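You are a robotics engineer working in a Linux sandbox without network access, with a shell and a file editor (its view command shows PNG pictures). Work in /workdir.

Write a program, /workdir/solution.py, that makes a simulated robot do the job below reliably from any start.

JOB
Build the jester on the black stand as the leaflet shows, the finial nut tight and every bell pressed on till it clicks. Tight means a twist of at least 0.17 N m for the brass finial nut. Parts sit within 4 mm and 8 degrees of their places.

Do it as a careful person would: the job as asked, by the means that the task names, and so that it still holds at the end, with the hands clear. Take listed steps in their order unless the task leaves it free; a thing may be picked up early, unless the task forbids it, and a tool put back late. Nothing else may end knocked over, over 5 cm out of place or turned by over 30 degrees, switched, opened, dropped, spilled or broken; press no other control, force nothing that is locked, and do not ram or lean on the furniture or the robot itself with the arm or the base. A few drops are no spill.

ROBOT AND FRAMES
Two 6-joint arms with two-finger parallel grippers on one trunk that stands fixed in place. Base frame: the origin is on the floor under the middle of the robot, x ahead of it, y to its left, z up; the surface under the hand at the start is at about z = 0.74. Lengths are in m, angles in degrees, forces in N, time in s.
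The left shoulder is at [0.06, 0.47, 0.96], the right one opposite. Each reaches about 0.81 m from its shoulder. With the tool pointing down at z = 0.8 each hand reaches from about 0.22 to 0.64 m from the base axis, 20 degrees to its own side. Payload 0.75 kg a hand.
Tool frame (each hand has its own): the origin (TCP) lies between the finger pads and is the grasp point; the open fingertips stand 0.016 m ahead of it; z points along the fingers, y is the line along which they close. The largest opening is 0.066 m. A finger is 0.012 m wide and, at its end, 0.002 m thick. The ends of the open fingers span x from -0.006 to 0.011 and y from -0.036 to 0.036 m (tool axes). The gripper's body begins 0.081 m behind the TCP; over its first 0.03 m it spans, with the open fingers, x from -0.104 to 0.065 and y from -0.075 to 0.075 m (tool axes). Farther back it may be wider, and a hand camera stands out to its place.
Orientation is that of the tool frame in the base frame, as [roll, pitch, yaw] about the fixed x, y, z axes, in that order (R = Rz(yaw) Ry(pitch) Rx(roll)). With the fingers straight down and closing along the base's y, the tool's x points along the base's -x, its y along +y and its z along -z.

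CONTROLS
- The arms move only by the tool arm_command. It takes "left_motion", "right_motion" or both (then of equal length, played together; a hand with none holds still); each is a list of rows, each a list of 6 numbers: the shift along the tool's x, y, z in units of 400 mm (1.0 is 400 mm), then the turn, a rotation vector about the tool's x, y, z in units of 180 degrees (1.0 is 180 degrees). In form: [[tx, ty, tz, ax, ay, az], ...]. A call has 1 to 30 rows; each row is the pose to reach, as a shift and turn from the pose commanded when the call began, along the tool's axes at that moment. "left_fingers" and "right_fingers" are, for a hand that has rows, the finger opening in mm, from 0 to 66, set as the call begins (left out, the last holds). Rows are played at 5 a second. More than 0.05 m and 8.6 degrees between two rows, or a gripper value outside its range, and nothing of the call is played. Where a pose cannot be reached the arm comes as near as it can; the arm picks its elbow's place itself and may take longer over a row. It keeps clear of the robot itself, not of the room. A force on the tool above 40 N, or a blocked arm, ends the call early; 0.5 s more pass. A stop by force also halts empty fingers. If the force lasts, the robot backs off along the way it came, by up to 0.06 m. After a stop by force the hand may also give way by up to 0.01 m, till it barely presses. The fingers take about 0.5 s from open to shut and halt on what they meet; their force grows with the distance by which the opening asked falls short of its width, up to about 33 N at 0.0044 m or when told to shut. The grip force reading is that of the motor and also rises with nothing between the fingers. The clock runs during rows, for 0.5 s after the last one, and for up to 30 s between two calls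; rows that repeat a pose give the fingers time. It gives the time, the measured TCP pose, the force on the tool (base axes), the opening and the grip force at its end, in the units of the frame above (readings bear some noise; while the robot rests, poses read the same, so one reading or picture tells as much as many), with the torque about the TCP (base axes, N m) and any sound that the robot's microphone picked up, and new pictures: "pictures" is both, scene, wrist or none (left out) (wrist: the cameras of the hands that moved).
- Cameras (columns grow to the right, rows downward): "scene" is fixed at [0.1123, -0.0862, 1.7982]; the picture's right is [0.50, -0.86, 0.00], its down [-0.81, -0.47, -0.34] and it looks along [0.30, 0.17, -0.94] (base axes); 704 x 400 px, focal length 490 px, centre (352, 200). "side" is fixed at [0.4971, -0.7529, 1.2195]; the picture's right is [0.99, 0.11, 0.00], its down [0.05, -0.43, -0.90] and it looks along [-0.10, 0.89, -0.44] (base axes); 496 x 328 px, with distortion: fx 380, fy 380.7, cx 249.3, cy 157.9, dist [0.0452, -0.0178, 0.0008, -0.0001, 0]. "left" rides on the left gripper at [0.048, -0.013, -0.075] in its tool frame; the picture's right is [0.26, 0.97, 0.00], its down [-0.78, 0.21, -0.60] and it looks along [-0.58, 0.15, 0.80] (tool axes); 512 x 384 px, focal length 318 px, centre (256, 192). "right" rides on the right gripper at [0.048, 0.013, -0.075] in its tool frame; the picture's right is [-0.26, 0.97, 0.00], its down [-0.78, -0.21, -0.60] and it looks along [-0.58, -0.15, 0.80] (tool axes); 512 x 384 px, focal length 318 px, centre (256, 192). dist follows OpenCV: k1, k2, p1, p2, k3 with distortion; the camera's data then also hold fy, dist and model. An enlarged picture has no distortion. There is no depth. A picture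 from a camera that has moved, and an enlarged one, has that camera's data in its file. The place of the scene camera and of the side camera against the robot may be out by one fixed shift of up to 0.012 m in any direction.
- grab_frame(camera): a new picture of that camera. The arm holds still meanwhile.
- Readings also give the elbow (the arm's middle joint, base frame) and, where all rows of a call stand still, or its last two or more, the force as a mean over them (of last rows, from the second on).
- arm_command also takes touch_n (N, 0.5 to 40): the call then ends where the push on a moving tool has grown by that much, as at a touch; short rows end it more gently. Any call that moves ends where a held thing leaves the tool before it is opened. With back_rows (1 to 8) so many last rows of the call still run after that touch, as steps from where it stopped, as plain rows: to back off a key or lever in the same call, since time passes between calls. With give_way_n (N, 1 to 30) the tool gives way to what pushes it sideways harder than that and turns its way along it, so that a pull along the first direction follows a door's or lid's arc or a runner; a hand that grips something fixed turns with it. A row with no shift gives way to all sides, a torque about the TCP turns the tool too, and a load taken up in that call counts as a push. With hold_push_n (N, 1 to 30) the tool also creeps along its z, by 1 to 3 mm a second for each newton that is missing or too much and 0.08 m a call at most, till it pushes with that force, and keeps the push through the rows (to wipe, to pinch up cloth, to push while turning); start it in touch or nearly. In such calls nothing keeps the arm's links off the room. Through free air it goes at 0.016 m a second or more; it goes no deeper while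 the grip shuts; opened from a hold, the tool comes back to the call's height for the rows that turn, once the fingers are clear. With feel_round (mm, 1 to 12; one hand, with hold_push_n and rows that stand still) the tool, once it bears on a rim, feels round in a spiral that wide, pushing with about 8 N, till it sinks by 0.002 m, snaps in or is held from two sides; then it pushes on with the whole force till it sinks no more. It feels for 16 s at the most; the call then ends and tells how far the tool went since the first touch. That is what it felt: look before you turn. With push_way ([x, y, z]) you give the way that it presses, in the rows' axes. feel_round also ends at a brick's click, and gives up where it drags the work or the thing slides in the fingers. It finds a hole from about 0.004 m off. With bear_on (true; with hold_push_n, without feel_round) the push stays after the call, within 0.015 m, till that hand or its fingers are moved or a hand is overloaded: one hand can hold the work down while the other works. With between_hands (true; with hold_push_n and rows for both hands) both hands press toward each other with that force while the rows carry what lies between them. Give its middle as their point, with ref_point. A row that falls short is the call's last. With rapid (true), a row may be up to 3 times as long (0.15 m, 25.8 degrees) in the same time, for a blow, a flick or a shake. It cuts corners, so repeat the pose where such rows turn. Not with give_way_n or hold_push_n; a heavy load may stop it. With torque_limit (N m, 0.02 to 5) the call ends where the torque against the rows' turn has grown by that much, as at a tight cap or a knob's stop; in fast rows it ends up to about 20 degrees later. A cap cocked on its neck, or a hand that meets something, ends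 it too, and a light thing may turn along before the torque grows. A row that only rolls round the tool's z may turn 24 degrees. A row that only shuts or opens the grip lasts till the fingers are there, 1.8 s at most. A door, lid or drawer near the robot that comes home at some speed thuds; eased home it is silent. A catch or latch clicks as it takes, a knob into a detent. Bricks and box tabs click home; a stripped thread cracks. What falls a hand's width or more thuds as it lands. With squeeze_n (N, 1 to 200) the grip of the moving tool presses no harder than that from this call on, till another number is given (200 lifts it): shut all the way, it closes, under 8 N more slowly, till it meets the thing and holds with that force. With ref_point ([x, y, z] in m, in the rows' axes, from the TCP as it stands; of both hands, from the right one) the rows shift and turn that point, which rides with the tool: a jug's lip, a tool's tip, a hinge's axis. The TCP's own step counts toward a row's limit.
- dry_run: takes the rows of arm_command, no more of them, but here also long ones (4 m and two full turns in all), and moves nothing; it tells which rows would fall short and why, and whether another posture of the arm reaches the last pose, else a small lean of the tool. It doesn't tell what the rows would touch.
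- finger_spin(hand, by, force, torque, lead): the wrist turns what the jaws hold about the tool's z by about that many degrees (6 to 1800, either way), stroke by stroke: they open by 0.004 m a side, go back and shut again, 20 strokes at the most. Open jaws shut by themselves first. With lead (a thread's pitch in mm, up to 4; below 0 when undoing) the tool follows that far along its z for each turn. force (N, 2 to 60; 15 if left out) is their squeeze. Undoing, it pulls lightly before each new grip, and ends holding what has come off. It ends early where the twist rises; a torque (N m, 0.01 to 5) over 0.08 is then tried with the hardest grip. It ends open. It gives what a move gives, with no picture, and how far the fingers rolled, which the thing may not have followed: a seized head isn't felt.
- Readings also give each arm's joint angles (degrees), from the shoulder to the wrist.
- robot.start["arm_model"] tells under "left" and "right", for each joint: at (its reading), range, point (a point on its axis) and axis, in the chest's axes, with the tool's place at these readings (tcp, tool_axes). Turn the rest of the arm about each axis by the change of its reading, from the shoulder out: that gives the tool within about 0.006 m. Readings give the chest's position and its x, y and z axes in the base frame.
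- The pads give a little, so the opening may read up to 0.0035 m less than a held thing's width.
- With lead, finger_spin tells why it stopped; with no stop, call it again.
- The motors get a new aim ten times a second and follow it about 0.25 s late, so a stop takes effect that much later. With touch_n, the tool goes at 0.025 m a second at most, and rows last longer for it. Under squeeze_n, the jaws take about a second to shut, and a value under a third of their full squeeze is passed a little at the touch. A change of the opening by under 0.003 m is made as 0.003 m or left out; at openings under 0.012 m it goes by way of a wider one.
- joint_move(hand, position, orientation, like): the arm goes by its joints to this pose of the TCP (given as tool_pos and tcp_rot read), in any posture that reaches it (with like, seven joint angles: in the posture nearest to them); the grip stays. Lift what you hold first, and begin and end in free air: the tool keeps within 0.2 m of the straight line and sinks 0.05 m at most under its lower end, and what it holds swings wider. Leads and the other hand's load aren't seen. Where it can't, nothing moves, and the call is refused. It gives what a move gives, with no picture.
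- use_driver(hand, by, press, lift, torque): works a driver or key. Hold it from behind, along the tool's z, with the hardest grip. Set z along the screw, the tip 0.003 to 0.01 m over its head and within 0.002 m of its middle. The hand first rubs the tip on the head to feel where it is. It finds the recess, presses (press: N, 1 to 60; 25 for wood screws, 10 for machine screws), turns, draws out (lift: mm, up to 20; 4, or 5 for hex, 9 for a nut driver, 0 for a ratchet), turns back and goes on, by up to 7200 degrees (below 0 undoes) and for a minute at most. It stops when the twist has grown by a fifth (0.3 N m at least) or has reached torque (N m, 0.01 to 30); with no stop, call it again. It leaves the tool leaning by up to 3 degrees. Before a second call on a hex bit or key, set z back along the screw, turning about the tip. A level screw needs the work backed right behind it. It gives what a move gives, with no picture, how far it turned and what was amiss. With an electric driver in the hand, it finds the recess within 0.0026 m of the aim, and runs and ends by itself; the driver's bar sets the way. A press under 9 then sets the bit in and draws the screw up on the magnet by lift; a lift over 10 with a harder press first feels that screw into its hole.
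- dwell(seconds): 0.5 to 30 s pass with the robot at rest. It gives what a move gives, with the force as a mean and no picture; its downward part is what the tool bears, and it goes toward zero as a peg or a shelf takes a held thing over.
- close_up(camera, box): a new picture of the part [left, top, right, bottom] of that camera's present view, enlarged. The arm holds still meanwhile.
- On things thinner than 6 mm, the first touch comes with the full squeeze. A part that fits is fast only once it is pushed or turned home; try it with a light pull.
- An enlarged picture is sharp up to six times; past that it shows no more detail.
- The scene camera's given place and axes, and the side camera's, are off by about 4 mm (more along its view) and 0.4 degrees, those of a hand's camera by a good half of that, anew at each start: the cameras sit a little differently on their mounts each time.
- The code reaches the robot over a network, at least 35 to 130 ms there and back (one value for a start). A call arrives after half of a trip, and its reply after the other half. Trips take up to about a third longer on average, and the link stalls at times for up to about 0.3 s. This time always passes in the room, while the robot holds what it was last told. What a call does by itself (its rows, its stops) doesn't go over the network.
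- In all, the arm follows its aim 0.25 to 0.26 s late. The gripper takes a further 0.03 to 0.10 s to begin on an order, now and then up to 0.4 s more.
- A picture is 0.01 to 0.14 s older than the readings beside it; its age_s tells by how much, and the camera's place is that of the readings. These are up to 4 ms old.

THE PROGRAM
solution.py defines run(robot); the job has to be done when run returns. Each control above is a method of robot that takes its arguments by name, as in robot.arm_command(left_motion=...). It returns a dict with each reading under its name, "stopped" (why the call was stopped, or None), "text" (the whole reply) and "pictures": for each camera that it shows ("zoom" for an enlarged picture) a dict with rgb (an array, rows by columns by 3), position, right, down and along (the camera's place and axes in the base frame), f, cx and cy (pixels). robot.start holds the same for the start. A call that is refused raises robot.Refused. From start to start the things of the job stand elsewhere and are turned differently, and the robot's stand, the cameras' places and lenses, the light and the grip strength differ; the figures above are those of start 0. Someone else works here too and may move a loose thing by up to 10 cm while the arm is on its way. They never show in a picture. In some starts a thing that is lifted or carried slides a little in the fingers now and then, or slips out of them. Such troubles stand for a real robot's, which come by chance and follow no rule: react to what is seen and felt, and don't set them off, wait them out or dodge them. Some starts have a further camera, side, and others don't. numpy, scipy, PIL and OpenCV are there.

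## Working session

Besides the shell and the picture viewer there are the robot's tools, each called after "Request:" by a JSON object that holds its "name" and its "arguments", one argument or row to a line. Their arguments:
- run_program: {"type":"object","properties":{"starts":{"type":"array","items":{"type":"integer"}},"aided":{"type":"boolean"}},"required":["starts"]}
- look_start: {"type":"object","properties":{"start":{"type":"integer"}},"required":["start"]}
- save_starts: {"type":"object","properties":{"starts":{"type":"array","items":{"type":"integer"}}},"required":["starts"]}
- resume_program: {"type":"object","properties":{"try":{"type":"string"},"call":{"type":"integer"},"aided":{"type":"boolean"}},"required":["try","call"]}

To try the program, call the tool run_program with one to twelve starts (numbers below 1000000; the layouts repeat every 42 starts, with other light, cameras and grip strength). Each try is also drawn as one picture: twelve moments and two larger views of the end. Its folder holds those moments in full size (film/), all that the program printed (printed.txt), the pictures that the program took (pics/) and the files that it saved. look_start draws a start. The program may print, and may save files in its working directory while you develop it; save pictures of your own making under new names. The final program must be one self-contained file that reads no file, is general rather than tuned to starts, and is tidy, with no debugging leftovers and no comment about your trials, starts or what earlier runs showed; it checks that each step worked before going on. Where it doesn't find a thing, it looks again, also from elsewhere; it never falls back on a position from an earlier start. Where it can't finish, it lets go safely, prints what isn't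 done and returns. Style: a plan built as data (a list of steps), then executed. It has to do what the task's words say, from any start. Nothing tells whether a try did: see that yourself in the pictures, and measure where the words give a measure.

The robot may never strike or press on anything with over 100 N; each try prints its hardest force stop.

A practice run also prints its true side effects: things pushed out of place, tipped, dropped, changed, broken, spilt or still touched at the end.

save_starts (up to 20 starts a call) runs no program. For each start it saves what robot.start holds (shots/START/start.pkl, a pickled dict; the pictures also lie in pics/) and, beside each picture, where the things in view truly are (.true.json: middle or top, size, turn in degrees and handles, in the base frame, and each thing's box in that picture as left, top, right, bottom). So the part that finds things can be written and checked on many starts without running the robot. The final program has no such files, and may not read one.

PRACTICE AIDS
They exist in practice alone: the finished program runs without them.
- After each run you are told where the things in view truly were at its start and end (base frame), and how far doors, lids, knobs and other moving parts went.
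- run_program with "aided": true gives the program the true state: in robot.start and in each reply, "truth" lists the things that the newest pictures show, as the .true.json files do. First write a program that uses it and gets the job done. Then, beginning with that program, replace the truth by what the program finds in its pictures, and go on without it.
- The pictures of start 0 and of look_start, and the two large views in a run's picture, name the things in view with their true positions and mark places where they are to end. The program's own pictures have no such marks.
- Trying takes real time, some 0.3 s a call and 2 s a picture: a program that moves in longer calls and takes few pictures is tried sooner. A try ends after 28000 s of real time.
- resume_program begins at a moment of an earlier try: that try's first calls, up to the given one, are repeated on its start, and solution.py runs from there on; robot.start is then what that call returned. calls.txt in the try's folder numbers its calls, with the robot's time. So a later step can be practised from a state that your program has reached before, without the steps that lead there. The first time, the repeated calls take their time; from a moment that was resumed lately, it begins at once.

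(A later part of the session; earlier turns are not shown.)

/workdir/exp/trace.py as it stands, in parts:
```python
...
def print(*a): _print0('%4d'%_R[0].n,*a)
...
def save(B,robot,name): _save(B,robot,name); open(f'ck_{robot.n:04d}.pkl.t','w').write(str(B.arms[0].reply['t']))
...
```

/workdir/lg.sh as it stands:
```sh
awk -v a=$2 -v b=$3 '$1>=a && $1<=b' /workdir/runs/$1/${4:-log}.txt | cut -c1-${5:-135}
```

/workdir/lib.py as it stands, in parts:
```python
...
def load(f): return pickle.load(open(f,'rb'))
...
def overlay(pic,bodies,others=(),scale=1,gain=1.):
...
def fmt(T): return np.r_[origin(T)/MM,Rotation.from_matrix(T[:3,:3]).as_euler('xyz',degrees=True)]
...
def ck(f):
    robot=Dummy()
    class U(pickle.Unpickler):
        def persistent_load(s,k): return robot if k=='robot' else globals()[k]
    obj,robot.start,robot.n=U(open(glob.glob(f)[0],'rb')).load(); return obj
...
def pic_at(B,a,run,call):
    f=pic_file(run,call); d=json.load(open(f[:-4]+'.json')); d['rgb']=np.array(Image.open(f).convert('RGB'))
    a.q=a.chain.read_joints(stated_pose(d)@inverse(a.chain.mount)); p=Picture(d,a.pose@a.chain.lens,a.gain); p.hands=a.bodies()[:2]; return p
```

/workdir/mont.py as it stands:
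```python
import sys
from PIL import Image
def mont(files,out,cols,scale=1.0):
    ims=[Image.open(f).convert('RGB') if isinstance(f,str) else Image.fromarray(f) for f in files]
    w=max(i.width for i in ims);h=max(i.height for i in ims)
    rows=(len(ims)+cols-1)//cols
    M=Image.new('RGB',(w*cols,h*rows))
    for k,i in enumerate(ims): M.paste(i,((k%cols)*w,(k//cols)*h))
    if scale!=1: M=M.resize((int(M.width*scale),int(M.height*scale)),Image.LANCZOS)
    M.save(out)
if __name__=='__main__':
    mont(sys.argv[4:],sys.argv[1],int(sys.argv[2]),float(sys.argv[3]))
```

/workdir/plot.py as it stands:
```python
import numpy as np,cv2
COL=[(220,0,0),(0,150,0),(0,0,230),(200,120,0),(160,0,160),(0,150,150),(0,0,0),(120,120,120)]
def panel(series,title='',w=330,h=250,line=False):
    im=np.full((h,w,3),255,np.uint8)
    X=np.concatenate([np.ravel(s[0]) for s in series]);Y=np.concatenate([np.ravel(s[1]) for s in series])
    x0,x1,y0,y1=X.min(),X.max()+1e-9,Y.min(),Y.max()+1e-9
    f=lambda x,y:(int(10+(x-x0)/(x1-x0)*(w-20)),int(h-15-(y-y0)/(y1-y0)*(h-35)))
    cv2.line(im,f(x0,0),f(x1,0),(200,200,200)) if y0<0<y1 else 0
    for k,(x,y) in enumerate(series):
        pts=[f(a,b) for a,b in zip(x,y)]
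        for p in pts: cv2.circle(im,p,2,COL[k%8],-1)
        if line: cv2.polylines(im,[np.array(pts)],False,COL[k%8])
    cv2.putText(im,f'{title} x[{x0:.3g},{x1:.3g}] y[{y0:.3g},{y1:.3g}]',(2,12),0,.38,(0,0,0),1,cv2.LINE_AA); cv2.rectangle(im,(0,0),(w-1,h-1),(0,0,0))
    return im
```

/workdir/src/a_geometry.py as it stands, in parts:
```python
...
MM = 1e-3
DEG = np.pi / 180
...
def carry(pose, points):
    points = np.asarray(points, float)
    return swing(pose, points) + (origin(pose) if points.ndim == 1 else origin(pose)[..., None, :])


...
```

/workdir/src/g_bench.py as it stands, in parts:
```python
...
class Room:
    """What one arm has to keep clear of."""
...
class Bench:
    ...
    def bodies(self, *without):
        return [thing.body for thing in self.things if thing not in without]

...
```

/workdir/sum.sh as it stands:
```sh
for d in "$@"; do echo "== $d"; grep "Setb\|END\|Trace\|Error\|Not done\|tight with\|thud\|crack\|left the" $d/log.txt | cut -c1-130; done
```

```bash
cd /workdir && cat exp/dev0.py | head -80; sh sum.sh runs/033*; nproc; ls runs | tail -30
```

```text
import pickle,builtins,time,os,traceback
from PIL import Image
np.set_printoptions(linewidth=200,suppress=True,precision=2)
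_lf=open('log.txt','w')
def print(*a): builtins.print(*a,file=_lf,flush=True)
def fmt(T): return np.r_[origin(T)/MM,Rotation.from_matrix(T[:3,:3]).as_euler('xyz',degrees=True)]
U6=np.array([MM]*3+[DEG]*3)
class Spy:
    def __init__(s,r): s.r=r; s.n=0; s.start=r.start; s.Refused=r.Refused
    def __getattr__(s,k):
        def f(**a):
            s.n+=1; o=getattr(s.r,k)(**a)
            for l in o['text'].split('\n'):
                if re.search('heard|sound|click|thud|crack|stopped|left the|slip',l,re.I): print('   >>',s.n,l[:200])
            return o
        return f
_k=[0]
def show(name,pics,bodies,others=()):
    ims=[]
    for pic in pics:
        im=np.clip(pic.rgb,0,255).astype(np.uint8).copy()
        for i,(sh,po) in enumerate(bodies):
            e=Edges(pic,sh,po,list(others)+[b for j,b in enumerate(bodies) if j!=i],1.2*MM)
            b,m=e.pulls(np.zeros(len(e.uv)),0.25*MM)
            for (u,v),w in zip(e.uv,b): cv2.circle(im,(int(u*16),int(v*16)),14,(0,255,0) if w>.3 else (255,0,255),-1,cv2.LINE_AA,4)
        cv2.putText(im,f'{_k[0]} {name}',(4,18),0,.6,(255,255,0),2); ims.append(cv2.resize(im,(512,384)))
    Image.fromarray(np.hstack(ims)).save(f'x{_k[0]:03d}_{name.split()[0]}.jpg',quality=90); _k[0]+=1
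class _P(pickle.Pickler):
    def persistent_id(s,o):
        if isinstance(o,Spy): return 'robot'
        if isinstance(o,(Kind,Shape,type)):
            for k,v in globals().items():
                if v is o: return k
def save(obj,robot,name):
    with open(f'ck_{robot.n:04d}{"s"*(name=="setback")}.pkl','wb') as f: _P(f).dump((obj,robot.start,robot.n))
    print('CHECKPOINT',robot.n,name)
def restore(robot):
    import glob
    t=robot.start['t']
    for f in sorted(glob.glob('/workdir/runs/*/ck_*.pkl'),key=os.path.getmtime,reverse=True):
        if RESUME in f:
            class U(pickle.Unpickler):
                def persistent_load(s,k): return robot if k=='robot' else globals()[k]
            obj,robot.start,robot.n=U(open(f,'rb')).load(); return obj
== runs/033_start0
 314 Setback: the silver bell has moved
 330 Setback: the silver bell is not where it was
 823 The nut is tight with 0.25 N m
1469 END real 3263 cpu 170
== runs/033_start1
 424 Setback: the frill jams
 549 Setback: the head is not made out in the fingers
 596 Setback: the head is not made out in the fingers
 827 Setback: the crown does not go on
1378 Setback: the nut does not get tight
1576 Setback: the nut does not get tight
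1783 Setback: the nut does not get tight
1957 The nut is tight with 0.23 N m
2456 Setback: the right arm was stopped: stopped in row 2 (right hand): the force on the tool passed its limit at 47 N (the readin
2461 Setback: there is no way to set the gold bell down
2466 Setback: there is no way to set the gold bell down
2471 Setback: there is no way to set the gold bell down
2480 Setback: the gold bell is not where it was
2480 END real 6395 cpu 186
== runs/033_start2
 313 Setback: the silver bell is not where it was
 421 Setback: the right arm does not reach there
 457 Setback: the silver bell has moved
 592 Setback: the fingers do not get round the silver bell
 717 Setback: the silver bell does not click
 875 Setback: the left arm was stopped: stopped in row 25 (left hand): the arm was blocked (hand on something outside); the comman
1022 Setback: the silver bell does not come to lie handily
1029 Not done: press the silver bells on the ruff
1029 Not done: put the frill on the post
1029 Not done: put the head on the post
1029 Not done: put the crown on the post
1029 Not done: set the nut on the thread
1029 Not done: screw the nut tight
1029 Not done: stand the horns in the crown
1029 Not done: press the gold bells on the horns
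1029 END real 2115 cpu 133
== runs/033_start3
 734 The nut is tight with 0.22 N m
 883 Setback: the red horn does not go on
 917 Setback: the fingers do not get round the red horn
1057 Setback: the red horn does not go on
1314 Setback: the red horn does not go on
1456 Setback: the red horn does not go on
1600 Setback: the red horn does not go on
1727 Setback: the red horn does not come to lie handily
1733 Not done: stand the horns in the crown
1733 Not done: press the gold bells on the horns
1733 END real 4170 cpu 243
== runs/033_start4
 448 Setback: the head is not made out in the fingers
 858 The nut is tight with 0.21 N m
1007 Setback: the red horn does not go on
1200 Setback: the red horn does not go on
1358 Setback: the red horn does not go on
1522 Setback: the red horn does not go on
1670 Setback: the red horn does not go on
1835 Setback: the red horn does not go on
2029 Setback: the red horn does not go on
2034 Setback: there is no way to set the red horn down
2039 Setback: there is no way to set the red horn down
2044 Setback: there is no way to set the red horn down
2047 Not done: stand the horns in the crown
2047 Not done: press the gold bells on the horns
2047 END real 5282 cpu 215
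== runs/033_start5
 196 Setback: the right arm was stopped: stopped in row 3 (right hand): the force on the tool passed its limit at 51 N (the readin
 265 Setback: the right arm does not reach there
 883 Setback: the nut does not go on
1143 The nut is tight with 0.25 N m
1335 Setback: the fingers do not get round the green horn
1367 Setback: the green horn is not made out in the fingers
1909 END real 4597 cpu 216
== runs/033_start6
 333 Setback: the left arm does not reach there
 563 Setback: the fingers do not get round the crown
 840 The nut is tight with 0.27 N m
 970 Setback: the red horn does not come to lie handily
1139 Setback: the red horn does not go on
1268 Setback: the red horn does not come to lie handily
1427 Setback: the red horn does not go on
1556 Setback: the red horn does not come to lie handily
1759 Setback: the red horn does not go on
1888 Setback: the red horn does not come to lie handily
1894 Not done: stand the horns in the crown
1894 Not done: press the gold bells on the horns
1894 END real 4028 cpu 259
== runs/033_start8
 306 Setback: the fingers do not get round the silver bell
 458 Setback: the head is not made out in the fingers
 908 The nut is tight with 0.19 N m
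1144 Setback: the red horn does not go on
1269 Setback: the left arm does not reach there
1274 Setback: there is no way to set the red horn down
1279 Setback: there is no way to set the red horn down
1284 Setback: there is no way to set the red horn down
1391 Setback: the red horn is not where it was
1514    >> 1514 stopped in row 8 (right hand): the held thing left the tool; the commanded pose is now the measured one
1514 Setback: the right arm was stopped: stopped in row 8 (right hand): the held thing left the tool; the commanded pose is now th
1517 Setback: the green horn is not where it was
1543 Setback: neither hand can get hold of the green horn
1555 Setback: neither hand can get hold of the green horn
1555 END real 3781 cpu 161
2
018_start9
019_start1
019_start7
020_start7
021_start7
022_start7
023_start7
024_start7
025_start7
026_start7
027_start7
028_start7
029_start7
030_start7
031_start7
032_start7
033_start0
033_start1
033_start2
033_start3
033_start4
033_start5
033_start6
033_start8
034_start1
034_start4
034_start5
034_start6
035_start4
035_start5
```

View /workdir/start0/pics/000_scene.png

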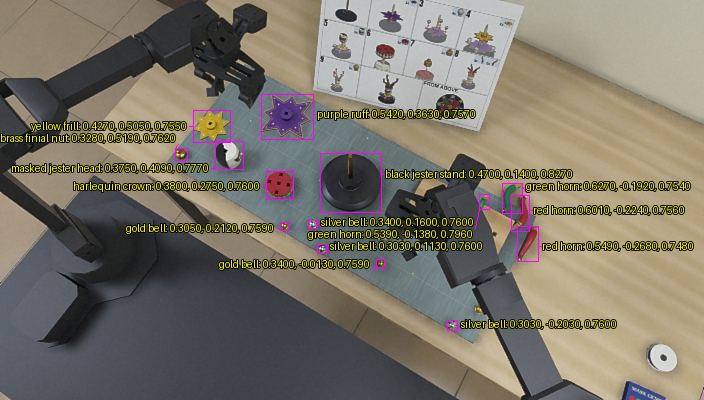

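```bash
cd /workdir && ls runs/033_start3 | grep -v "^x[0-9]\|^ck_" ; cat runs/033_start3/printed.txt | tail -5; for n in 0 3 4 1 8; do echo == $n; grep "stroke\|twists" runs/033_start$n/log.txt | tail -9 | cut -c1-230; done
```

```text
arms.txt
calls.txt
film
film.png
log.txt
pics
printed.txt
solution.py
== 0
 729    stroke 180 lean 0 h 3.42 tw 0.06 0.03 [-0.5 0.3 -1.2] [475.5 128.5 897.5]
 737    stroke 180 lean 0 h 2.75 tw 0.04 0.06 [-0.0 -0.8 -0.4] [474.9 128.5 896.9]
 749    stroke 180 lean 0 h 2.26 tw 0.03 0.05 [0.1 -0.3 0.3] [474.9 128.2 896.4]
 759    stroke 180 lean 0 h 2.00 tw 0.02 0.01 [-0.1 -0.3 -1.3] [475.2 128.1 896.1]
 771    stroke 180 lean 0 h 1.49 tw 0.04 0.09 [-0.3 -0.8 0.5] [475.2 128.1 895.6]
 780    stroke 180 lean 0 h 0.97 tw 0.04 0.07 [-0.0 -0.0 -0.9] [475.0 128.2 895.1]
 791    stroke 180 lean 0 h 0.43 tw 0.06 0.09 [0.9 1.1 -0.6] [474.9 128.1 894.5]
 799    stroke 180 lean 0 h 0.01 tw 0.06 0.07 [-0.5 -1.1 0.5] [474.9 128.0 894.1]
 823    twists over 0.04: -1 10 9 12 16 13 18 20 20 17 15 24 31 25
== 3
 637    stroke 180 lean 0 h 3.55 tw 0.04 0.01 [-0.9 -1.0 -0.1] [412.6 76.7 897.8]
 646    stroke 180 lean 0 h 3.00 tw 0.03 0.04 [-0.2 -1.1 0.9] [412.3 77.1 897.3]
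 654    stroke 180 lean 0 h 2.41 tw 0.06 0.07 [-1.0 -1.1 1.7] [412.2 76.8 896.7]
 662    stroke 180 lean 0 h 1.84 tw 0.05 0.02 [-0.9 -1.5 -0.4] [411.6 76.9 896.1]
 670    stroke 180 lean 0 h 1.46 tw 0.06 0.10 [0.1 -0.6 1.0] [411.4 77.1 895.8]
 681    stroke 180 lean 0 h 1.16 tw 0.07 0.04 [-0.6 -1.2 -1.3] [411.0 76.8 895.5]
 689    stroke 180 lean 0 h 0.65 tw 0.03 0.02 [-1.6 -1.5 -0.8] [411.2 77.0 894.9]
 697    stroke 180 lean 0 h 0.06 tw 0.04 0.10 [-1.0 -1.1 -0.2] [410.5 77.4 894.4]
 734    twists over 0.05: -5 8 11 11 12 15 20 18 19 22 22 21 21 14 7 14 12 13 12 15 14 14 9 11 12 13 13 18 15 17
== 4
 749    stroke 180 lean 0 h 2.96 tw 0.01 0.03 [-0.1 -1.1 -0.1] [413.4 -86.5 896.8]
 758    stroke 180 lean 0 h 2.32 tw 0.02 0.04 [0.5 -1.0 -0.9] [413.2 -87.0 896.2]
 766    stroke 180 lean 0 h 1.75 tw 0.08 0.03 [-1.8 -0.8 -2.3] [413.4 -87.4 895.6]
 778    stroke 180 lean 0 h 1.42 tw 0.06 0.02 [-0.5 0.1 -0.7] [412.0 -87.6 895.3]
 790    stroke 180 lean 0 h 1.16 tw 0.10 0.09 [1.6 -4.0 -1.3] [411.7 -87.8 895.0]
 801    stroke 180 lean 0 h 0.89 tw 0.08 0.08 [-1.7 0.9 0.1] [411.0 -89.9 894.7]
 812    stroke 180 lean 0 h 0.76 tw 0.10 0.01 [-1.6 1.1 -0.5] [411.0 -90.5 894.6]
 820    stroke 180 lean 0 h 0.54 tw 0.09 0.09 [-1.1 -0.7 -1.2] [412.3 -91.7 894.4]
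 858    twists over 0.07: -1 10 14 19 22 20 19 23 17 10 15 18 18 19 20 12 16 15 12 19 16 20 23 19 21 20 19 20 17 16
== 1
1606    stroke 97 lean 23 h 0.49 tw 0.19 0.12 [0.1 -0.0 2.2] [500.8 -35.1 894.3]
1615    stroke 97 lean 23 h 0.49 tw 0.22 0.09 [-1.2 -0.7 -0.2] [501.2 -34.7 894.3]
1627    stroke 97 lean 23 h 0.51 tw 0.21 0.15 [-0.0 -0.7 -0.5] [500.9 -34.8 894.3]
1783    twists over 0.21: -2 17 15 19 19 15 16 8 2 7 3 -7 4 -2 -3 3 -0 0 4 -8 -3 8 5 1 -11 -4 -2 1 -5 -2 -26 16 17 14 22 21 15 11 9 0 -6 -1 5 8 3 5 -2 1 4 -3 -1 4 7 9 4 1 -6 -4 -2 0 -4 6 10 8 15 17 18 14 13 7 5 4 -2 1 5 4 6 -0 2 -
1812    stroke 97 lean 23 h 0.64 tw 0.08 0.12 [-0.4 -0.5 0.7] [500.1 -35.3 894.3]
1821    stroke 97 lean 23 h 0.75 tw 0.19 0.15 [-0.5 -0.4 -0.3] [500.2 -35.2 894.4]
1831    stroke 97 lean 23 h 0.72 tw 0.23 0.15 [0.9 -0.8 -0.1] [500.3 -34.9 894.3]
1842    stroke 97 lean 23 h 0.73 tw 0.10 0.05 [-0.0 -0.7 -0.7] [500.3 -35.0 894.3]
1957    twists over 0.14: -16 12 13 13 14 19 21 26 21 13 11 8 9 7 8 5 7 8 0 3 7 6 7 5 -2 13 4 5 8 4 -26 4 8 15 17 16 25 21 22 16 14 11 11 8 -7 12 12 9 6 5 6 3 5 4 5 8 14 8 7 2 -20 2 11 10 21 19 22 24 18 27 23 16 2 8 12 6 7 -3 12 9
== 8
 789    stroke 135 lean 23 h 2.51 tw 0.17 0.17 [2.0 -0.8 -2.2] [452.8 -37.1 896.7]
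 801    stroke 135 lean 23 h 2.13 tw 0.14 0.17 [0.1 0.3 0.2] [454.0 -37.9 896.3]
 813    stroke 135 lean 23 h 1.54 tw 0.13 0.14 [-0.2 0.2 -1.0] [454.1 -37.7 895.7]
 825    stroke 135 lean 23 h 1.23 tw 0.17 0.18 [0.2 0.2 -1.1] [454.4 -37.5 895.4]
 838    stroke 135 lean 23 h 0.87 tw 0.20 0.18 [0.8 -0.4 -0.2] [454.6 -37.3 895.0]
 849    stroke 135 lean 23 h 0.62 tw -0.01 0.23 [0.6 -0.5 -0.7] [454.6 -37.2 894.8]
 860    stroke 135 lean 23 h 0.32 tw 0.13 0.16 [2.5 -0.8 2.0] [454.9 -37.4 894.5]
 870    stroke 135 lean 23 h -0.00 tw 0.25 0.12 [2.4 -1.3 0.8] [455.3 -37.2 894.1]
 908    twists over 0.15: 8 10 9 11 13 14 15 15 14 18 19 18 18 -1 10 19 8 11 13 6 8 5 7 14 16 17 19 16 22 15
```

```bash
cd /workdir && for x in "3 905 917" "5 1324 1335" "6 552 563" "8 295 306" "2 581 592"; do set -- $x; echo == $1; sh lg.sh 033_start$1 $(($2-3)) $3 | grep -v CHECK; awk -v a=$(($3-6)) -v b=$3 '/^[0-9]/{n=$1} n>=a && n<=b' runs/033_start$1/arms.txt | cut -c1-130; done
```

```text
== 3
 906    inspect red horn 0.64 [579.8 -35.0 756.1] moved 0.5 tilt 90 #97
 906   take right red horn cost 1.2 w 14/19 lean 45 tilt 9 [21.3 2.0 37.8]
 911    close_on red horn 0.69 [0.1 -0.2 0.4 -0.3 -0.3 -0.1] #98
 917 Setback: the fingers do not get round the red horn
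 917   free_hands
912 r q [50.85 57.92 61.05 -53.38 36.33 -93.06] tip [549.4 -30.7 774.7] F [-8.7 -10.3 5.2] w 18.6
      glide goal-q [0.08 0.20 -0.50 -0.48 0.15 0.09] tipgoal [550.8 -29.2 776.4]
913 r q [50.66 59.91 57.97 -52.95 36.42 -94.12] tip [556.1 -25.5 771.4] F [-9.1 -10.8 5.9] w 18.6
      settle goal-q [-0.18 0.30 -0.27 0.09 0.23 -0.32] tipgoal [557.7 -27.7 769.3]
914 r q [50.55 60.15 57.68 -52.73 36.71 -94.46] tip [557.1 -27.0 769.9] F [-8.8 -10.2 5.9] w 18.6
      settle goal-q [-0.07 0.06 0.03 -0.13 -0.06 0.02] tipgoal [557.7 -27.7 769.3]
915 r q [50.47 60.24 57.59 -52.38 36.80 -94.83] tip [557.3 -27.8 768.9] F [-9.7 -9.5 3.5] w 18.6
      settle goal-q [0.01 -0.03 0.11 -0.48 -0.15 0.40] tipgoal [557.7 -27.7 769.3]
916 r q [49.99 64.20 50.92 -50.41 37.31 -98.18] tip [570.7 -18.5 763.9] F [-10.2 -8.5 8.7] w 18.2
      glide goal-q [-0.39 0.52 0.35 -0.01 0.01 0.30] tipgoal [571.5 -24.7 755.1]
917 r q [49.98 64.35 50.63 -50.29 37.49 -98.34] tip [571.1 -18.5 763.8] F [-12.2 -7.5 12.5] w 18.2
      top_up goal-q [-0.38 0.38 0.64 -0.13 -0.17 0.47] tipgoal [571.5 -24.7 755.1]
== 5
1327    close_on green horn 0.58 [-0.3 -0.6 0.1 -0.1 0.1 -0.1] #141
1335 Setback: the fingers do not get round the green horn
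1335   free_hands
1329 r q [32.77 56.24 51.34 2.44 60.69 -34.15] tip [565.0 -133.7 774.9] F [-9.9 -8.9 6.7] w 27.0
      settle goal-q [0.31 0.56 -0.54 0.02 0.14 0.03] tipgoal [563.5 -130.7 771.9]
1330 r q [33.05 56.75 50.38 2.67 60.79 -34.14] tip [565.4 -129.0 774.8] F [-1.7 -2.9 6.3] w 27.0
      settle goal-q [0.03 0.04 0.42 -0.21 0.04 0.02] tipgoal [563.5 -130.7 771.9]
1331 r q [32.94 56.47 50.94 2.24 60.96 -34.20] tip [564.5 -132.6 774.4] F [-10.1 -8.8 8.0] w 27.0
      settle goal-q [0.14 0.32 -0.14 0.21 -0.13 0.08] tipgoal [563.5 -130.7 771.9]
1332 r q [32.99 56.56 50.78 2.73 60.50 -34.13] tip [565.3 -129.6 774.8] F [-0.8 -1.9 7.9] w 27.0
      settle goal-q [0.09 0.24 0.02 -0.27 0.33 0.01] tipgoal [563.5 -130.7 771.9]
1333 r q [32.93 56.70 50.51 2.40 61.28 -34.18] tip [564.6 -131.9 774.3] F [-8.8 -9.1 9.4] w 26.7
      settle goal-q [0.14 0.10 0.29 0.05 -0.45 0.06] tipgoal [563.5 -130.7 771.9]
1334 r q [33.11 58.86 48.48 2.47 59.52 -33.82] tip [571.8 -125.1 764.0] F [-2.5 -6.2 13.7] w 26.5
      glide goal-q [0.10 0.88 0.35 -0.00 0.32 -0.24] tipgoal [566.0 -127.5 752.3]
1335 r q [33.13 59.06 48.29 2.47 59.29 -33.68] tip [572.7 -124.3 763.2] F [5.8 -0.1 16.6] w 26.2
      top_up goal-q [0.07 0.69 0.54 -0.00 0.55 -0.38] tipgoal [566.0 -127.5 752.3]
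== 6
 550    follow_host stand 0.62 [0.4 -0.0 0.0 0.0 0.0 -0.0] #67
 550    sight stand 0.48 [0.1 0.1 0.6 0.0 0.0 -0.3] #68
 550   take left crown cost 0.0 w 60/66 lean 7 tilt 0 [0.3 -0.3 8.6]
 555    close_on crown 0.38 [-0.1 0.1 0.2 0.0 -0.1 0.0] #69
 563 Setback: the fingers do not get round the crown
 563   free_hands
557 l q [-37.71 22.16 116.58 2.70 36.72 -13.24] tip [370.8 234.9 774.9] F [-4.9 3.5 2.5] w 66.1
      settle goal-q [-0.19 0.28 -0.14 0.36 -0.31 -0.47] tipgoal [371.5 233.5 773.7]
558 l q [-37.92 22.27 116.74 2.97 36.28 -13.58] tip [370.3 234.1 773.7] F [-5.2 3.4 2.8] w 66.1
      settle goal-q [0.01 0.17 -0.30 0.08 0.13 -0.13] tipgoal [371.5 233.5 773.7]
559 l q [-37.94 22.39 116.51 2.92 36.60 -13.85] tip [370.3 233.8 773.7] F [-4.6 4.2 2.7] w 66.1
      settle goal-q [0.03 0.05 -0.07 0.13 -0.19 0.14] tipgoal [371.5 233.5 773.7]
560 l q [-37.85 22.31 116.57 3.44 36.17 -14.18] tip [372.4 234.3 774.1] F [-4.9 3.9 2.8] w 66.1
      settle goal-q [-0.06 0.13 -0.13 -0.39 0.24 0.48] tipgoal [371.5 233.5 773.7]
561 l q [-37.87 22.37 116.45 2.88 36.55 -13.25] tip [371.1 233.7 774.0] F [-5.9 4.9 2.9] w 66.1
      settle goal-q [-0.03 0.07 -0.01 0.17 -0.14 -0.45] tipgoal [371.5 233.5 773.7]
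562 l q [-37.88 25.87 115.62 3.53 33.86 -14.27] tip [375.3 231.5 754.3] F [-4.2 3.4 3.3] w 66.1
      glide goal-q [0.06 -0.15 0.45 -0.23 -0.36 0.36] tipgoal [373.9 232.5 753.8]
563 l q [-37.88 25.88 115.64 3.90 33.04 -14.60] tip [377.8 230.2 754.5] F [-1.8 1.8 2.5] w 66.1
      top_up goal-q [0.06 -0.17 0.43 -0.59 0.45 0.68] tipgoal [373.9 232.5 753.8]
== 8
 296    follow_host ruff 0.38 [0.3 -0.4 -0.5 0.1 0.1 1.6] #33
 296    sight ruff 0.53 [0.5 -0.4 -0.4 0.1 0.1 1.6] #34
 296   take right silver bell cost 0.2 w 19/29 lean 23 tilt 0 [0.2 0.4 11.1]
 301    close_on silver bell 0.45 [-0.1 0.1 -0.1 -0.2 0.1 0.0] #35
 306 Setback: the fingers do not get round the silver bell
 306   free_hands
302 r q [63.96 46.35 71.48 -2.73 40.07 6.41] tip [321.6 59.6 784.5] F [-5.2 -10.2 1.9] w 29.1
      glide goal-q [0.21 0.15 -0.34 0.46 0.70 0.55] tipgoal [318.3 60.2 784.0]
303 r q [64.09 48.15 69.75 -1.88 40.33 6.72] tip [320.1 64.4 775.5] F [-5.2 -10.5 2.0] w 29.1
      settle goal-q [0.04 0.02 0.06 -0.40 0.09 0.22] tipgoal [320.2 63.5 774.8]
304 r q [64.08 48.23 69.65 -2.05 40.77 6.75] tip [320.1 63.1 774.7] F [-5.9 -10.1 3.1] w 29.1
      settle goal-q [0.05 -0.06 0.16 -0.23 -0.34 0.19] tipgoal [320.2 63.5 774.8]
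305 r q [63.97 51.64 66.67 -1.88 40.12 6.52] tip [324.4 70.4 757.0] F [-6.3 -11.3 2.2] w 29.1
      glide goal-q [0.11 -0.03 0.21 -0.38 -0.21 0.37] tipgoal [324.0 70.1 756.3]
306 r q [63.96 51.78 66.50 -2.19 39.27 7.20] tip [326.5 73.3 757.7] F [1.4 2.7 2.1] w 29.1
      top_up goal-q [0.11 -0.16 0.38 -0.08 0.64 -0.32] tipgoal [324.0 70.1 756.3]
== 2
 578    inspect silver bell 0.34 [392.1 -19.3 755.5] moved 3.5 tilt 80 #56
 578   take left silver bell cost 3.7 w 19/29 lean 6 tilt 3 [0.0 0.0 12.2]
 586    close_on silver bell 0.27 [-0.4 0.6 0.1 -0.2 -0.2 -1.9] #57
 592 Setback: the fingers do not get round the silver bell
 592   free_hands
587 l q [-58.64 55.15 51.72 6.76 71.85 144.43] tip [389.5 -19.1 780.5] F [2.3 -3.4 2.8] w 29.0
      glide goal-q [-0.09 -0.29 0.42 0.26 -0.18 -0.13] tipgoal [389.2 -18.6 781.4]
588 l q [-58.60 55.93 51.23 7.00 70.34 144.68] tip [393.5 -23.4 775.7] F [-2.5 3.3 2.1] w 29.0
      settle goal-q [-0.04 -0.09 0.96 0.05 0.30 -0.39] tipgoal [390.2 -18.6 771.5]
589 l q [-58.64 55.89 51.63 6.89 70.51 144.57] tip [391.5 -21.6 773.8] F [-0.6 1.4 1.8] w 29.0
      settle goal-q [-0.01 -0.05 0.55 0.16 0.13 -0.28] tipgoal [390.2 -18.6 771.5]
590 l q [-58.55 56.01 51.63 6.75 71.29 144.55] tip [390.1 -18.5 772.4] F [-4.6 7.9 2.1] w 29.0
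      settle goal-q [-0.09 -0.17 0.56 0.30 -0.65 -0.26] tipgoal [390.2 -18.6 771.5]
591 l q [-58.47 58.05 51.53 6.92 69.41 144.37] tip [391.5 -18.3 752.7] F [-8.2 11.0 1.7] w 29.0
      glide goal-q [-0.01 -0.10 0.46 0.19 -0.69 -0.09] tipgoal [392.2 -18.4 751.6]
592 l q [-58.42 58.03 51.54 7.09 68.19 144.06] tip [394.7 -21.6 753.2] F [-0.2 -0.7 1.2] w 29.0
      top_up goal-q [-0.05 -0.08 0.45 0.02 0.52 0.21] tipgoal [392.2 -18.4 751.6]
```

```bash
cd /workdir && cat > q2.py <<'E'
import glob,re,numpy as np
np.set_printoptions(linewidth=200,suppress=True,precision=2)
R=[]
for f in glob.glob('runs/033*/arms.txt'):
    L=open(f).read().split('\n')
    vs=lambda l:[np.array(x.split(),float) for x in re.findall(r'\[([^\]]*)\]',l)]
    for i,l in enumerate(L):
        if 'top_up' in l:
            (q0,t0,_),(e0,g),(q1,t1,_),(e1,_)=vs(L[i-3]),vs(L[i-2]),vs(L[i-1]),vs(l)
            if np.linalg.norm(t0-g)<6: R.append(np.r_[np.linalg.norm(t0-g),np.linalg.norm(t1-g),e0,e1,t0-g,t1-g])
R=np.array(R); print(len(R)); print(np.sqrt((R**2).mean(0))); print(np.percentile(R[:,:2],[50,75,90,97],axis=0).T)
for j in range(6):
    x,y=R[:,2+j],R[:,2+j]-R[:,8+j]; print(j,np.polyfit(x,y,1),np.std(y-np.polyval(np.polyfit(x,y,1),x)))
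print(R[np.argsort(R[:,6])][::3][:,[6,12]].T)
E
python3 q2.py; python3 mont.py v/a.png 3 0.9 runs/033_start3/x097* runs/033_start3/x098* runs/033_start5/x141*
```

```text
113
[1.39 1.79 0.11 0.12 0.25 0.27 0.26 0.3  0.09 0.15 0.24 0.33 0.28 0.38 0.82 0.79 0.8  1.16 1.1  0.82]
[[1.24 1.5  1.91 2.74]
 [1.39 1.95 2.83 3.2 ]]
0 [0.8  0.01] 0.0835589038326393
1 [0.69 0.1 ] 0.10093979123694675
2 [ 1.01 -0.11] 0.21504045825952375
3 [0.57 0.05] 0.308015951179424
4 [ 0.85 -0.09] 0.26312714446432806
5 [ 0.78 -0.07] 0.3665712457152448
[[-0.69 -0.49 -0.42 -0.39 -0.34 -0.31 -0.27 -0.26 -0.24 -0.21 -0.2  -0.17 -0.14 -0.13 -0.11 -0.1  -0.08 -0.08 -0.05 -0.03 -0.02 -0.01  0.01  0.05  0.06  0.08  0.09  0.11  0.16  0.19  0.24  0.25
   0.28  0.29  0.33  0.36  0.4   0.52]
 [ 0.52  0.44  0.18 -0.27  0.07 -0.25  0.11  0.05 -0.04 -0.19  0.15 -0.17  0.06 -0.21 -0.13 -0.11 -0.05 -0.08 -0.07 -0.03 -0.08  0.28 -0.02 -0.13  0.07  0.06  0.28  0.1   0.16  0.22  0.35  0.38
   0.23  0.35 -0.67  0.38  0.31 -0.05]]
```

View /workdir/v/a.png

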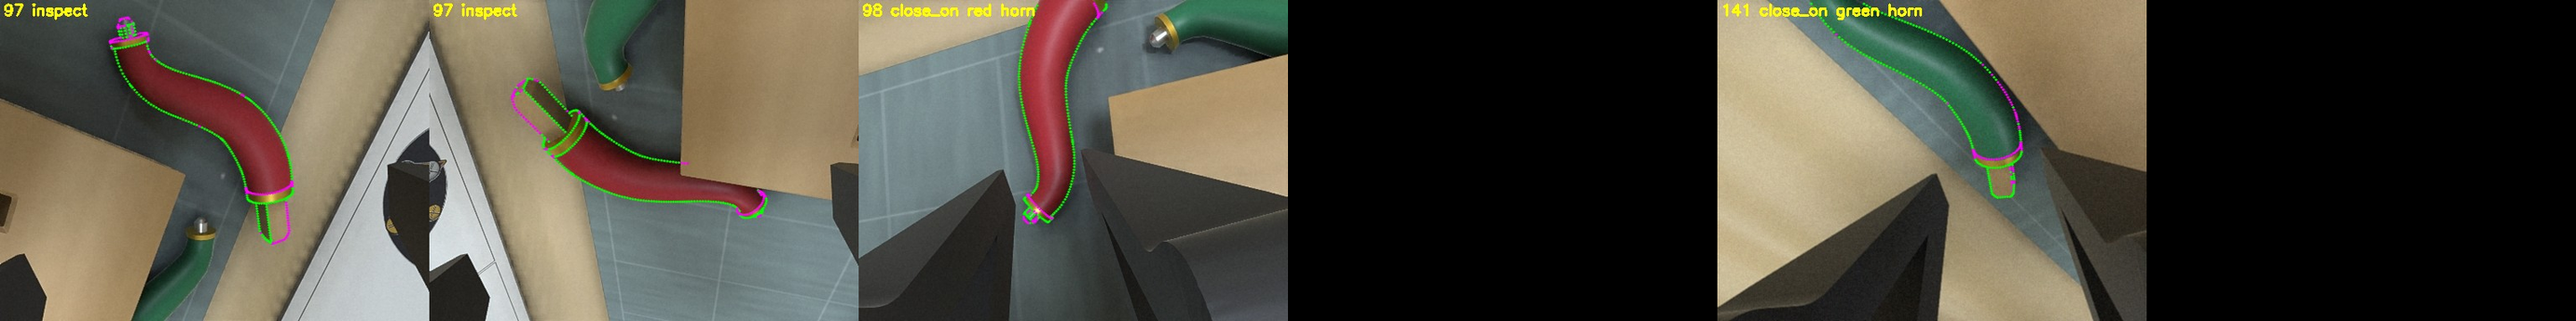

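```bash
cd /workdir && cat exp/e21.py; head -70 runs/035_start4/log.txt | cut -c1-200; grep joint_move runs/035_start4/calls.txt | head -3 | cut -c1-200; sed -n 60,70p runs/035_start4/calls.txt | cut -c1-80
```

```text
def run(robot):
    a=Arm(robot,'left'); b=Arm(robot,'right'); L=[]; ch=a.chain
    b.take_aim(); b.follow([np.array([-35,-20,105,0,85,0])*DEG]); a.take_aim()
    Q=np.array([[-40,15,80,0,85,5],[-46,35,47,1.3,92,-33],[-49,5,100,-5,40,2],[-45,20,72,25,70,-30],[-60,30,75,80,66,-68]])*DEG
    def runup(T,length,deg):
        q=ch.joints(T); Ji=np.linalg.inv(ch.jacobian(q,FINGERTIP)); sig=np.sqrt((Ji**2)@(np.r_[[.35*MM]*3,[.13*DEG]*3]**2))
        W=lattice([0],[0],[-length],*[np.linspace(-deg,deg,5)*DEG]*3); d=W@Ji.T; k=(abs(d)/sig)[:,:5].min(1).argmax(); return q,d[k]
    for n,q0 in enumerate(Q):
        a.follow([q0]); T=ch.tool(q0)
        def rec(tag): L.append((n,tag,gap(T@shift(FINGERTIP),a.pose@shift(FINGERTIP)),a.q-q0))
        for tag in ('old','tilt4','tilt1','tiltjm','straight','big','tiltease'):
            a.bias*=0; a.take_aim()
            for i in range(4 if tag=='old' else 7):
                if tag=='old': a.glide(shift(.014*Z)@T); a.settle(shift(.0073*Z)@T,-Z); a.glide(T,2*MM)
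                else:
                    q,d=runup(T,.008 if tag!='big' else .014,{'straight':0,'big':3}.get(tag,1.5))
                    sh={'tilt1':[0],'tiltjm':[],'tiltease':[.75,.5,.25,.1,.025,0]}.get(tag,[.75,.5,.25,0])
                    a.play(a.led([q-d*s for s in [.7,1.25,1.25,1]+sh]))
                    if tag=='tiltjm': a.aim=a.led([q])[-1]; a.take_aim()
                rec(tag)
    pickle.dump(L,open('L.pkl','wb'))
1 0.8 s joint_move
3 4.4 s joint_move
5 8.6 s joint_move
60 117.1 s joint_move
61 118.5 s arm_command
62 119.3 s joint_move
63 120.8 s arm_command
64 121.6 s joint_move
65 122.4 s joint_move
66 124.6 s arm_command
67 126.9 s arm_command
68 129.1 s arm_command
69 131.3 s arm_command
70 133.5 s arm_command
```

```bash
cd /workdir && cat exp/e20.py; head -60 runs/034_start4/log.txt | cut -c1-200
```

```text
def run(robot):
    a=Arm(robot,'left'); b=Arm(robot,'right'); L=[]
    b.take_aim(); b.follow([np.array([-35,-20,105,0,85,0])*DEG])
    q0=np.array([-40,15,80,-8,65,5])*DEG
    a.take_aim(); a.follow([q0]); a.take_aim()
    def rec(tag): L.append((tag,a.q.copy(),a.goal.copy(),a.aim.copy(),a.wrench.copy(),a.chain.jacobian(a.q),a.reply['t']))
    def ramp(tag,step,n,shares,jm=False,**o):
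        for sg in (1,-1):
            for i in range(n):
                g=a.goal; path=[g+sg*step*DEG*s for s in shares]
                if jm: a.aim=a.led(path)[-1]; a.take_aim()
                else: a.play(a.led(path),**o)
                rec(tag+'+-'[sg<0])
    ramp('one.25',.25,20,[1]); ramp('ease.25',.25,20,[.3,.6,.84,.96,1]); ramp('one.7',.7,14,[1]); ramp('ease.7',.7,14,[.25,.5,.75,.9,.975,1])
    ramp('jm.25',.25,20,[1],True); ramp('jm.7',.7,14,[1],True); ramp('touch.7',.7,14,[1],touch_n=35); ramp('rapid.7',.7,14,[1],rapid=True)
    a.ease()
    for i in range(20): a.note(robot.dwell(seconds=.5)); rec('dwell')
    for i in range(20): a.play([a.aim]); rec('still')
    pickle.dump(L,open('L.pkl','wb'))
```

```bash
cd /workdir && cat > q3.py <<'E'
import pickle,glob,numpy as np
np.set_printoptions(linewidth=200,suppress=True,precision=2)
D=np.pi/180
for f in sorted(glob.glob('runs/034*/L.pkl'))[:3]:
    L=pickle.load(open(f,'rb')); print(f)
    for t in dict.fromkeys(l[0] for l in L):
        if t[:3] not in('jm.','eas','dwe','sti'): continue
        e=np.array([l[2]-l[1] for l in L if l[0]==t])[3:]/D; print('  %-9s'%t,e.mean(0),e.std(0))
for f in sorted(glob.glob('runs/035*/L.pkl')):
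    L=pickle.load(open(f,'rb')); print(f)
    for t in dict.fromkeys(l[1] for l in L):
        e=[np.array([l[2][:3] for l in L if l[1]==t and l[0]==n])*1e3 for n in range(5)]
        print('  %-9s'%t,'std',np.sqrt(np.mean([x.var(0,ddof=1) for x in e],0)),'mean',np.sqrt(np.mean([x.mean(0)**2 for x in e],0)))
E
python3 q3.py
```

```text
runs/034_start1/L.pkl
  ease.25+  [-0.09  0.2  -0.49 -0.16  0.1  -0.19] [0.05 0.1  0.1  0.13 0.15 0.14]
  ease.25-  [-0.01  0.39 -0.44  0.04  0.15  0.04] [0.06 0.11 0.12 0.14 0.13 0.18]
  ease.7+   [-0.14  0.42 -0.72 -0.11  0.4  -0.25] [0.07 0.05 0.08 0.12 0.13 0.23]
  ease.7-   [-0.01  0.41 -0.65 -0.01  0.19 -0.03] [0.05 0.1  0.1  0.14 0.16 0.15]
  jm.25+    [-0.06 -0.    0.   -0.06  0.02 -0.08] [0.07 0.06 0.11 0.13 0.12 0.16]
  jm.25-    [-0.02 -0.07  0.07  0.07 -0.17 -0.01] [0.08 0.1  0.13 0.15 0.15 0.16]
  jm.7+     [-0.03 -0.    0.13 -0.04  0.03 -0.05] [0.04 0.07 0.1  0.09 0.11 0.18]
  jm.7-     [ 0.01 -0.06  0.01 -0.02 -0.13  0.02] [0.05 0.08 0.12 0.13 0.16 0.17]
  dwell     [-0.02  0.12  0.07  0.06  0.1  -0.15] [0.   0.01 0.01 0.   0.   0.  ]
  still     [-0.01  0.12  0.06  0.06  0.1  -0.14] [0. 0. 0. 0. 0. 0.]
runs/034_start4/L.pkl
  ease.25+  [-0.08  0.33 -0.53 -0.14  0.27 -0.18] [0.08 0.11 0.1  0.1  0.13 0.16]
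  ease.25-  [ 0.02  0.24 -0.5   0.02  0.14  0.02] [0.07 0.15 0.21 0.14 0.19 0.18]
  ease.7+   [-0.07  0.35 -0.55 -0.17  0.28 -0.09] [0.08 0.11 0.08 0.07 0.15 0.16]
  ease.7-   [-0.06  0.2  -0.61  0.04  0.13 -0.15] [0.07 0.12 0.15 0.11 0.1  0.23]
  jm.25+    [-0.01  0.06  0.05 -0.09  0.   -0.02] [0.05 0.09 0.11 0.12 0.16 0.16]
  jm.25-    [ 0.01 -0.22  0.03  0.01 -0.16  0.02] [0.06 0.11 0.12 0.15 0.14 0.22]
  jm.7+     [-0.02  0.07  0.11 -0.04  0.11  0.02] [0.04 0.13 0.2  0.11 0.21 0.18]
  jm.7-     [-0.02 -0.22 -0.08  0.01 -0.2  -0.05] [0.05 0.1  0.18 0.1  0.21 0.19]
  dwell     [ 0.09  0.01  0.04 -0.02  0.06  0.09] [0. 0. 0. 0. 0. 0.]
  still     [ 0.09  0.01  0.04 -0.02  0.06  0.09] [0. 0. 0. 0. 0. 0.]
runs/034_start5/L.pkl
  ease.25+  [-0.05  0.24 -0.49 -0.14  0.19 -0.11] [0.07 0.12 0.15 0.13 0.17 0.17]
  ease.25-  [-0.06  0.28 -0.47  0.1   0.08 -0.08] [0.05 0.11 0.13 0.13 0.14 0.16]
  ease.7+   [-0.09  0.31 -0.6  -0.17  0.36 -0.18] [0.07 0.11 0.16 0.09 0.12 0.17]
  ease.7-   [-0.05  0.14 -0.42  0.02  0.01 -0.15] [0.06 0.09 0.17 0.1  0.12 0.16]
  jm.25+    [-0.    0.01 -0.01 -0.12  0.07 -0.01] [0.06 0.1  0.16 0.12 0.18 0.14]
  jm.25-    [-0.03 -0.13  0.01  0.04 -0.09 -0.01] [0.06 0.09 0.12 0.12 0.12 0.17]
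  jm.7+     [ 0.02  0.05  0.11 -0.04  0.08  0.  ] [0.05 0.08 0.15 0.08 0.14 0.18]
  jm.7-     [ 0.   -0.22  0.04 -0.08 -0.24  0.08] [0.05 0.08 0.13 0.11 0.12 0.17]
  dwell     [ 0.03 -0.01  0.06 -0.1  -0.15 -0.01] [0.   0.   0.01 0.   0.01 0.  ]
  still     [ 0.03 -0.01  0.08 -0.1  -0.17 -0.01] [0. 0. 0. 0. 0. 0.]
runs/035_start4/L.pkl
  old       std [0.45 0.51 0.81] mean [0.35 0.39 0.29]
  tilt4     std [0.47 0.41 0.52] mean [0.6  0.62 1.44]
  tilt1     std [0.53 0.39 0.44] mean [0.74 0.5  1.29]
  tiltjm    std [0.25 0.27 0.26] mean [0.51 0.56 1.31]
  straight  std [0.29 0.44 0.72] mean [0.33 0.32 1.21]
  big       std [0.43 0.47 0.34] mean [0.67 0.64 1.46]
  tiltease  std [0.36 0.42 0.36] mean [0.46 0.48 1.36]
runs/035_start5/L.pkl
  old       std [0.46 0.57 0.69] mean [0.17 0.24 0.23]
  tilt4     std [0.44 0.38 0.46] mean [0.54 0.58 1.44]
  tilt1     std [0.48 0.58 0.55] mean [0.56 0.57 1.27]
  tiltjm    std [0.25 0.26 0.26] mean [0.52 0.46 1.32]
  straight  std [0.45 0.54 0.64] mean [0.38 0.3  1.03]
  big       std [0.45 0.4  0.47] mean [0.64 0.45 1.38]
  tiltease  std [0.42 0.36 0.44] mean [0.43 0.45 1.38]
```

```bash
cd /workdir && cat > q4.py <<'E'
from lib import *
for run,f,q,call in ((5,'ck_1335s',[32.99,56.56,50.78,2.73,60.50,-34.13],1327),(5,'ck_1335s',[33.11,58.86,48.48,2.47,59.52,-33.82],1327),(3,'ck_0917s',[49.99,64.20,50.92,-50.41,37.31,-98.18],911)):
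    B=ck(f'runs/033_start{run}/{f}.pkl'); a=B.arms[1]; q=np.array(q)*DEG
    for t in B.things:
        r=Room(B,a,[t.body]); d=[r.tree.query(carry(p,s.skin))[0].min()/MM for s,p in a.bodies(q)]
        if min(d)<15: print(run,t.kind.name,np.round(d,1),fmt(t.pose))
    p=pic_at(B,a,f'033_start{run}',call-1)
    Image.fromarray(overlay(p,B.bodies(),scale=2)).save(f'v/r{run}.png')
E
python3 q4.py; python3 mont.py v/a.png 2 1 v/r5.png v/r3.png
```

```text
5 rack [  2.   27.5  76.8 192.2] [ 497.91 -123.67  749.      0.      0.    179.53]
5 green horn [ 12.7  13.3  96.1 207.8] [ 570.66 -119.13  756.92   91.08    3.22  -31.06]
5 rack [  1.4  32.4  65.  180.8] [ 497.91 -123.67  749.      0.      0.    179.53]
5 green horn [  1.7  10.4  83.3 195.7] [ 570.66 -119.13  756.92   91.08    3.22  -31.06]
3 rack [  0.7  35.7  29.3 126.5] [ 511.16 -155.33  749.      0.      0.     -1.51]
3 red horn [  0.1  10.2  72.3 188.3] [ 607.93  -43.63  757.6    89.95    4.7  -144.58]
```

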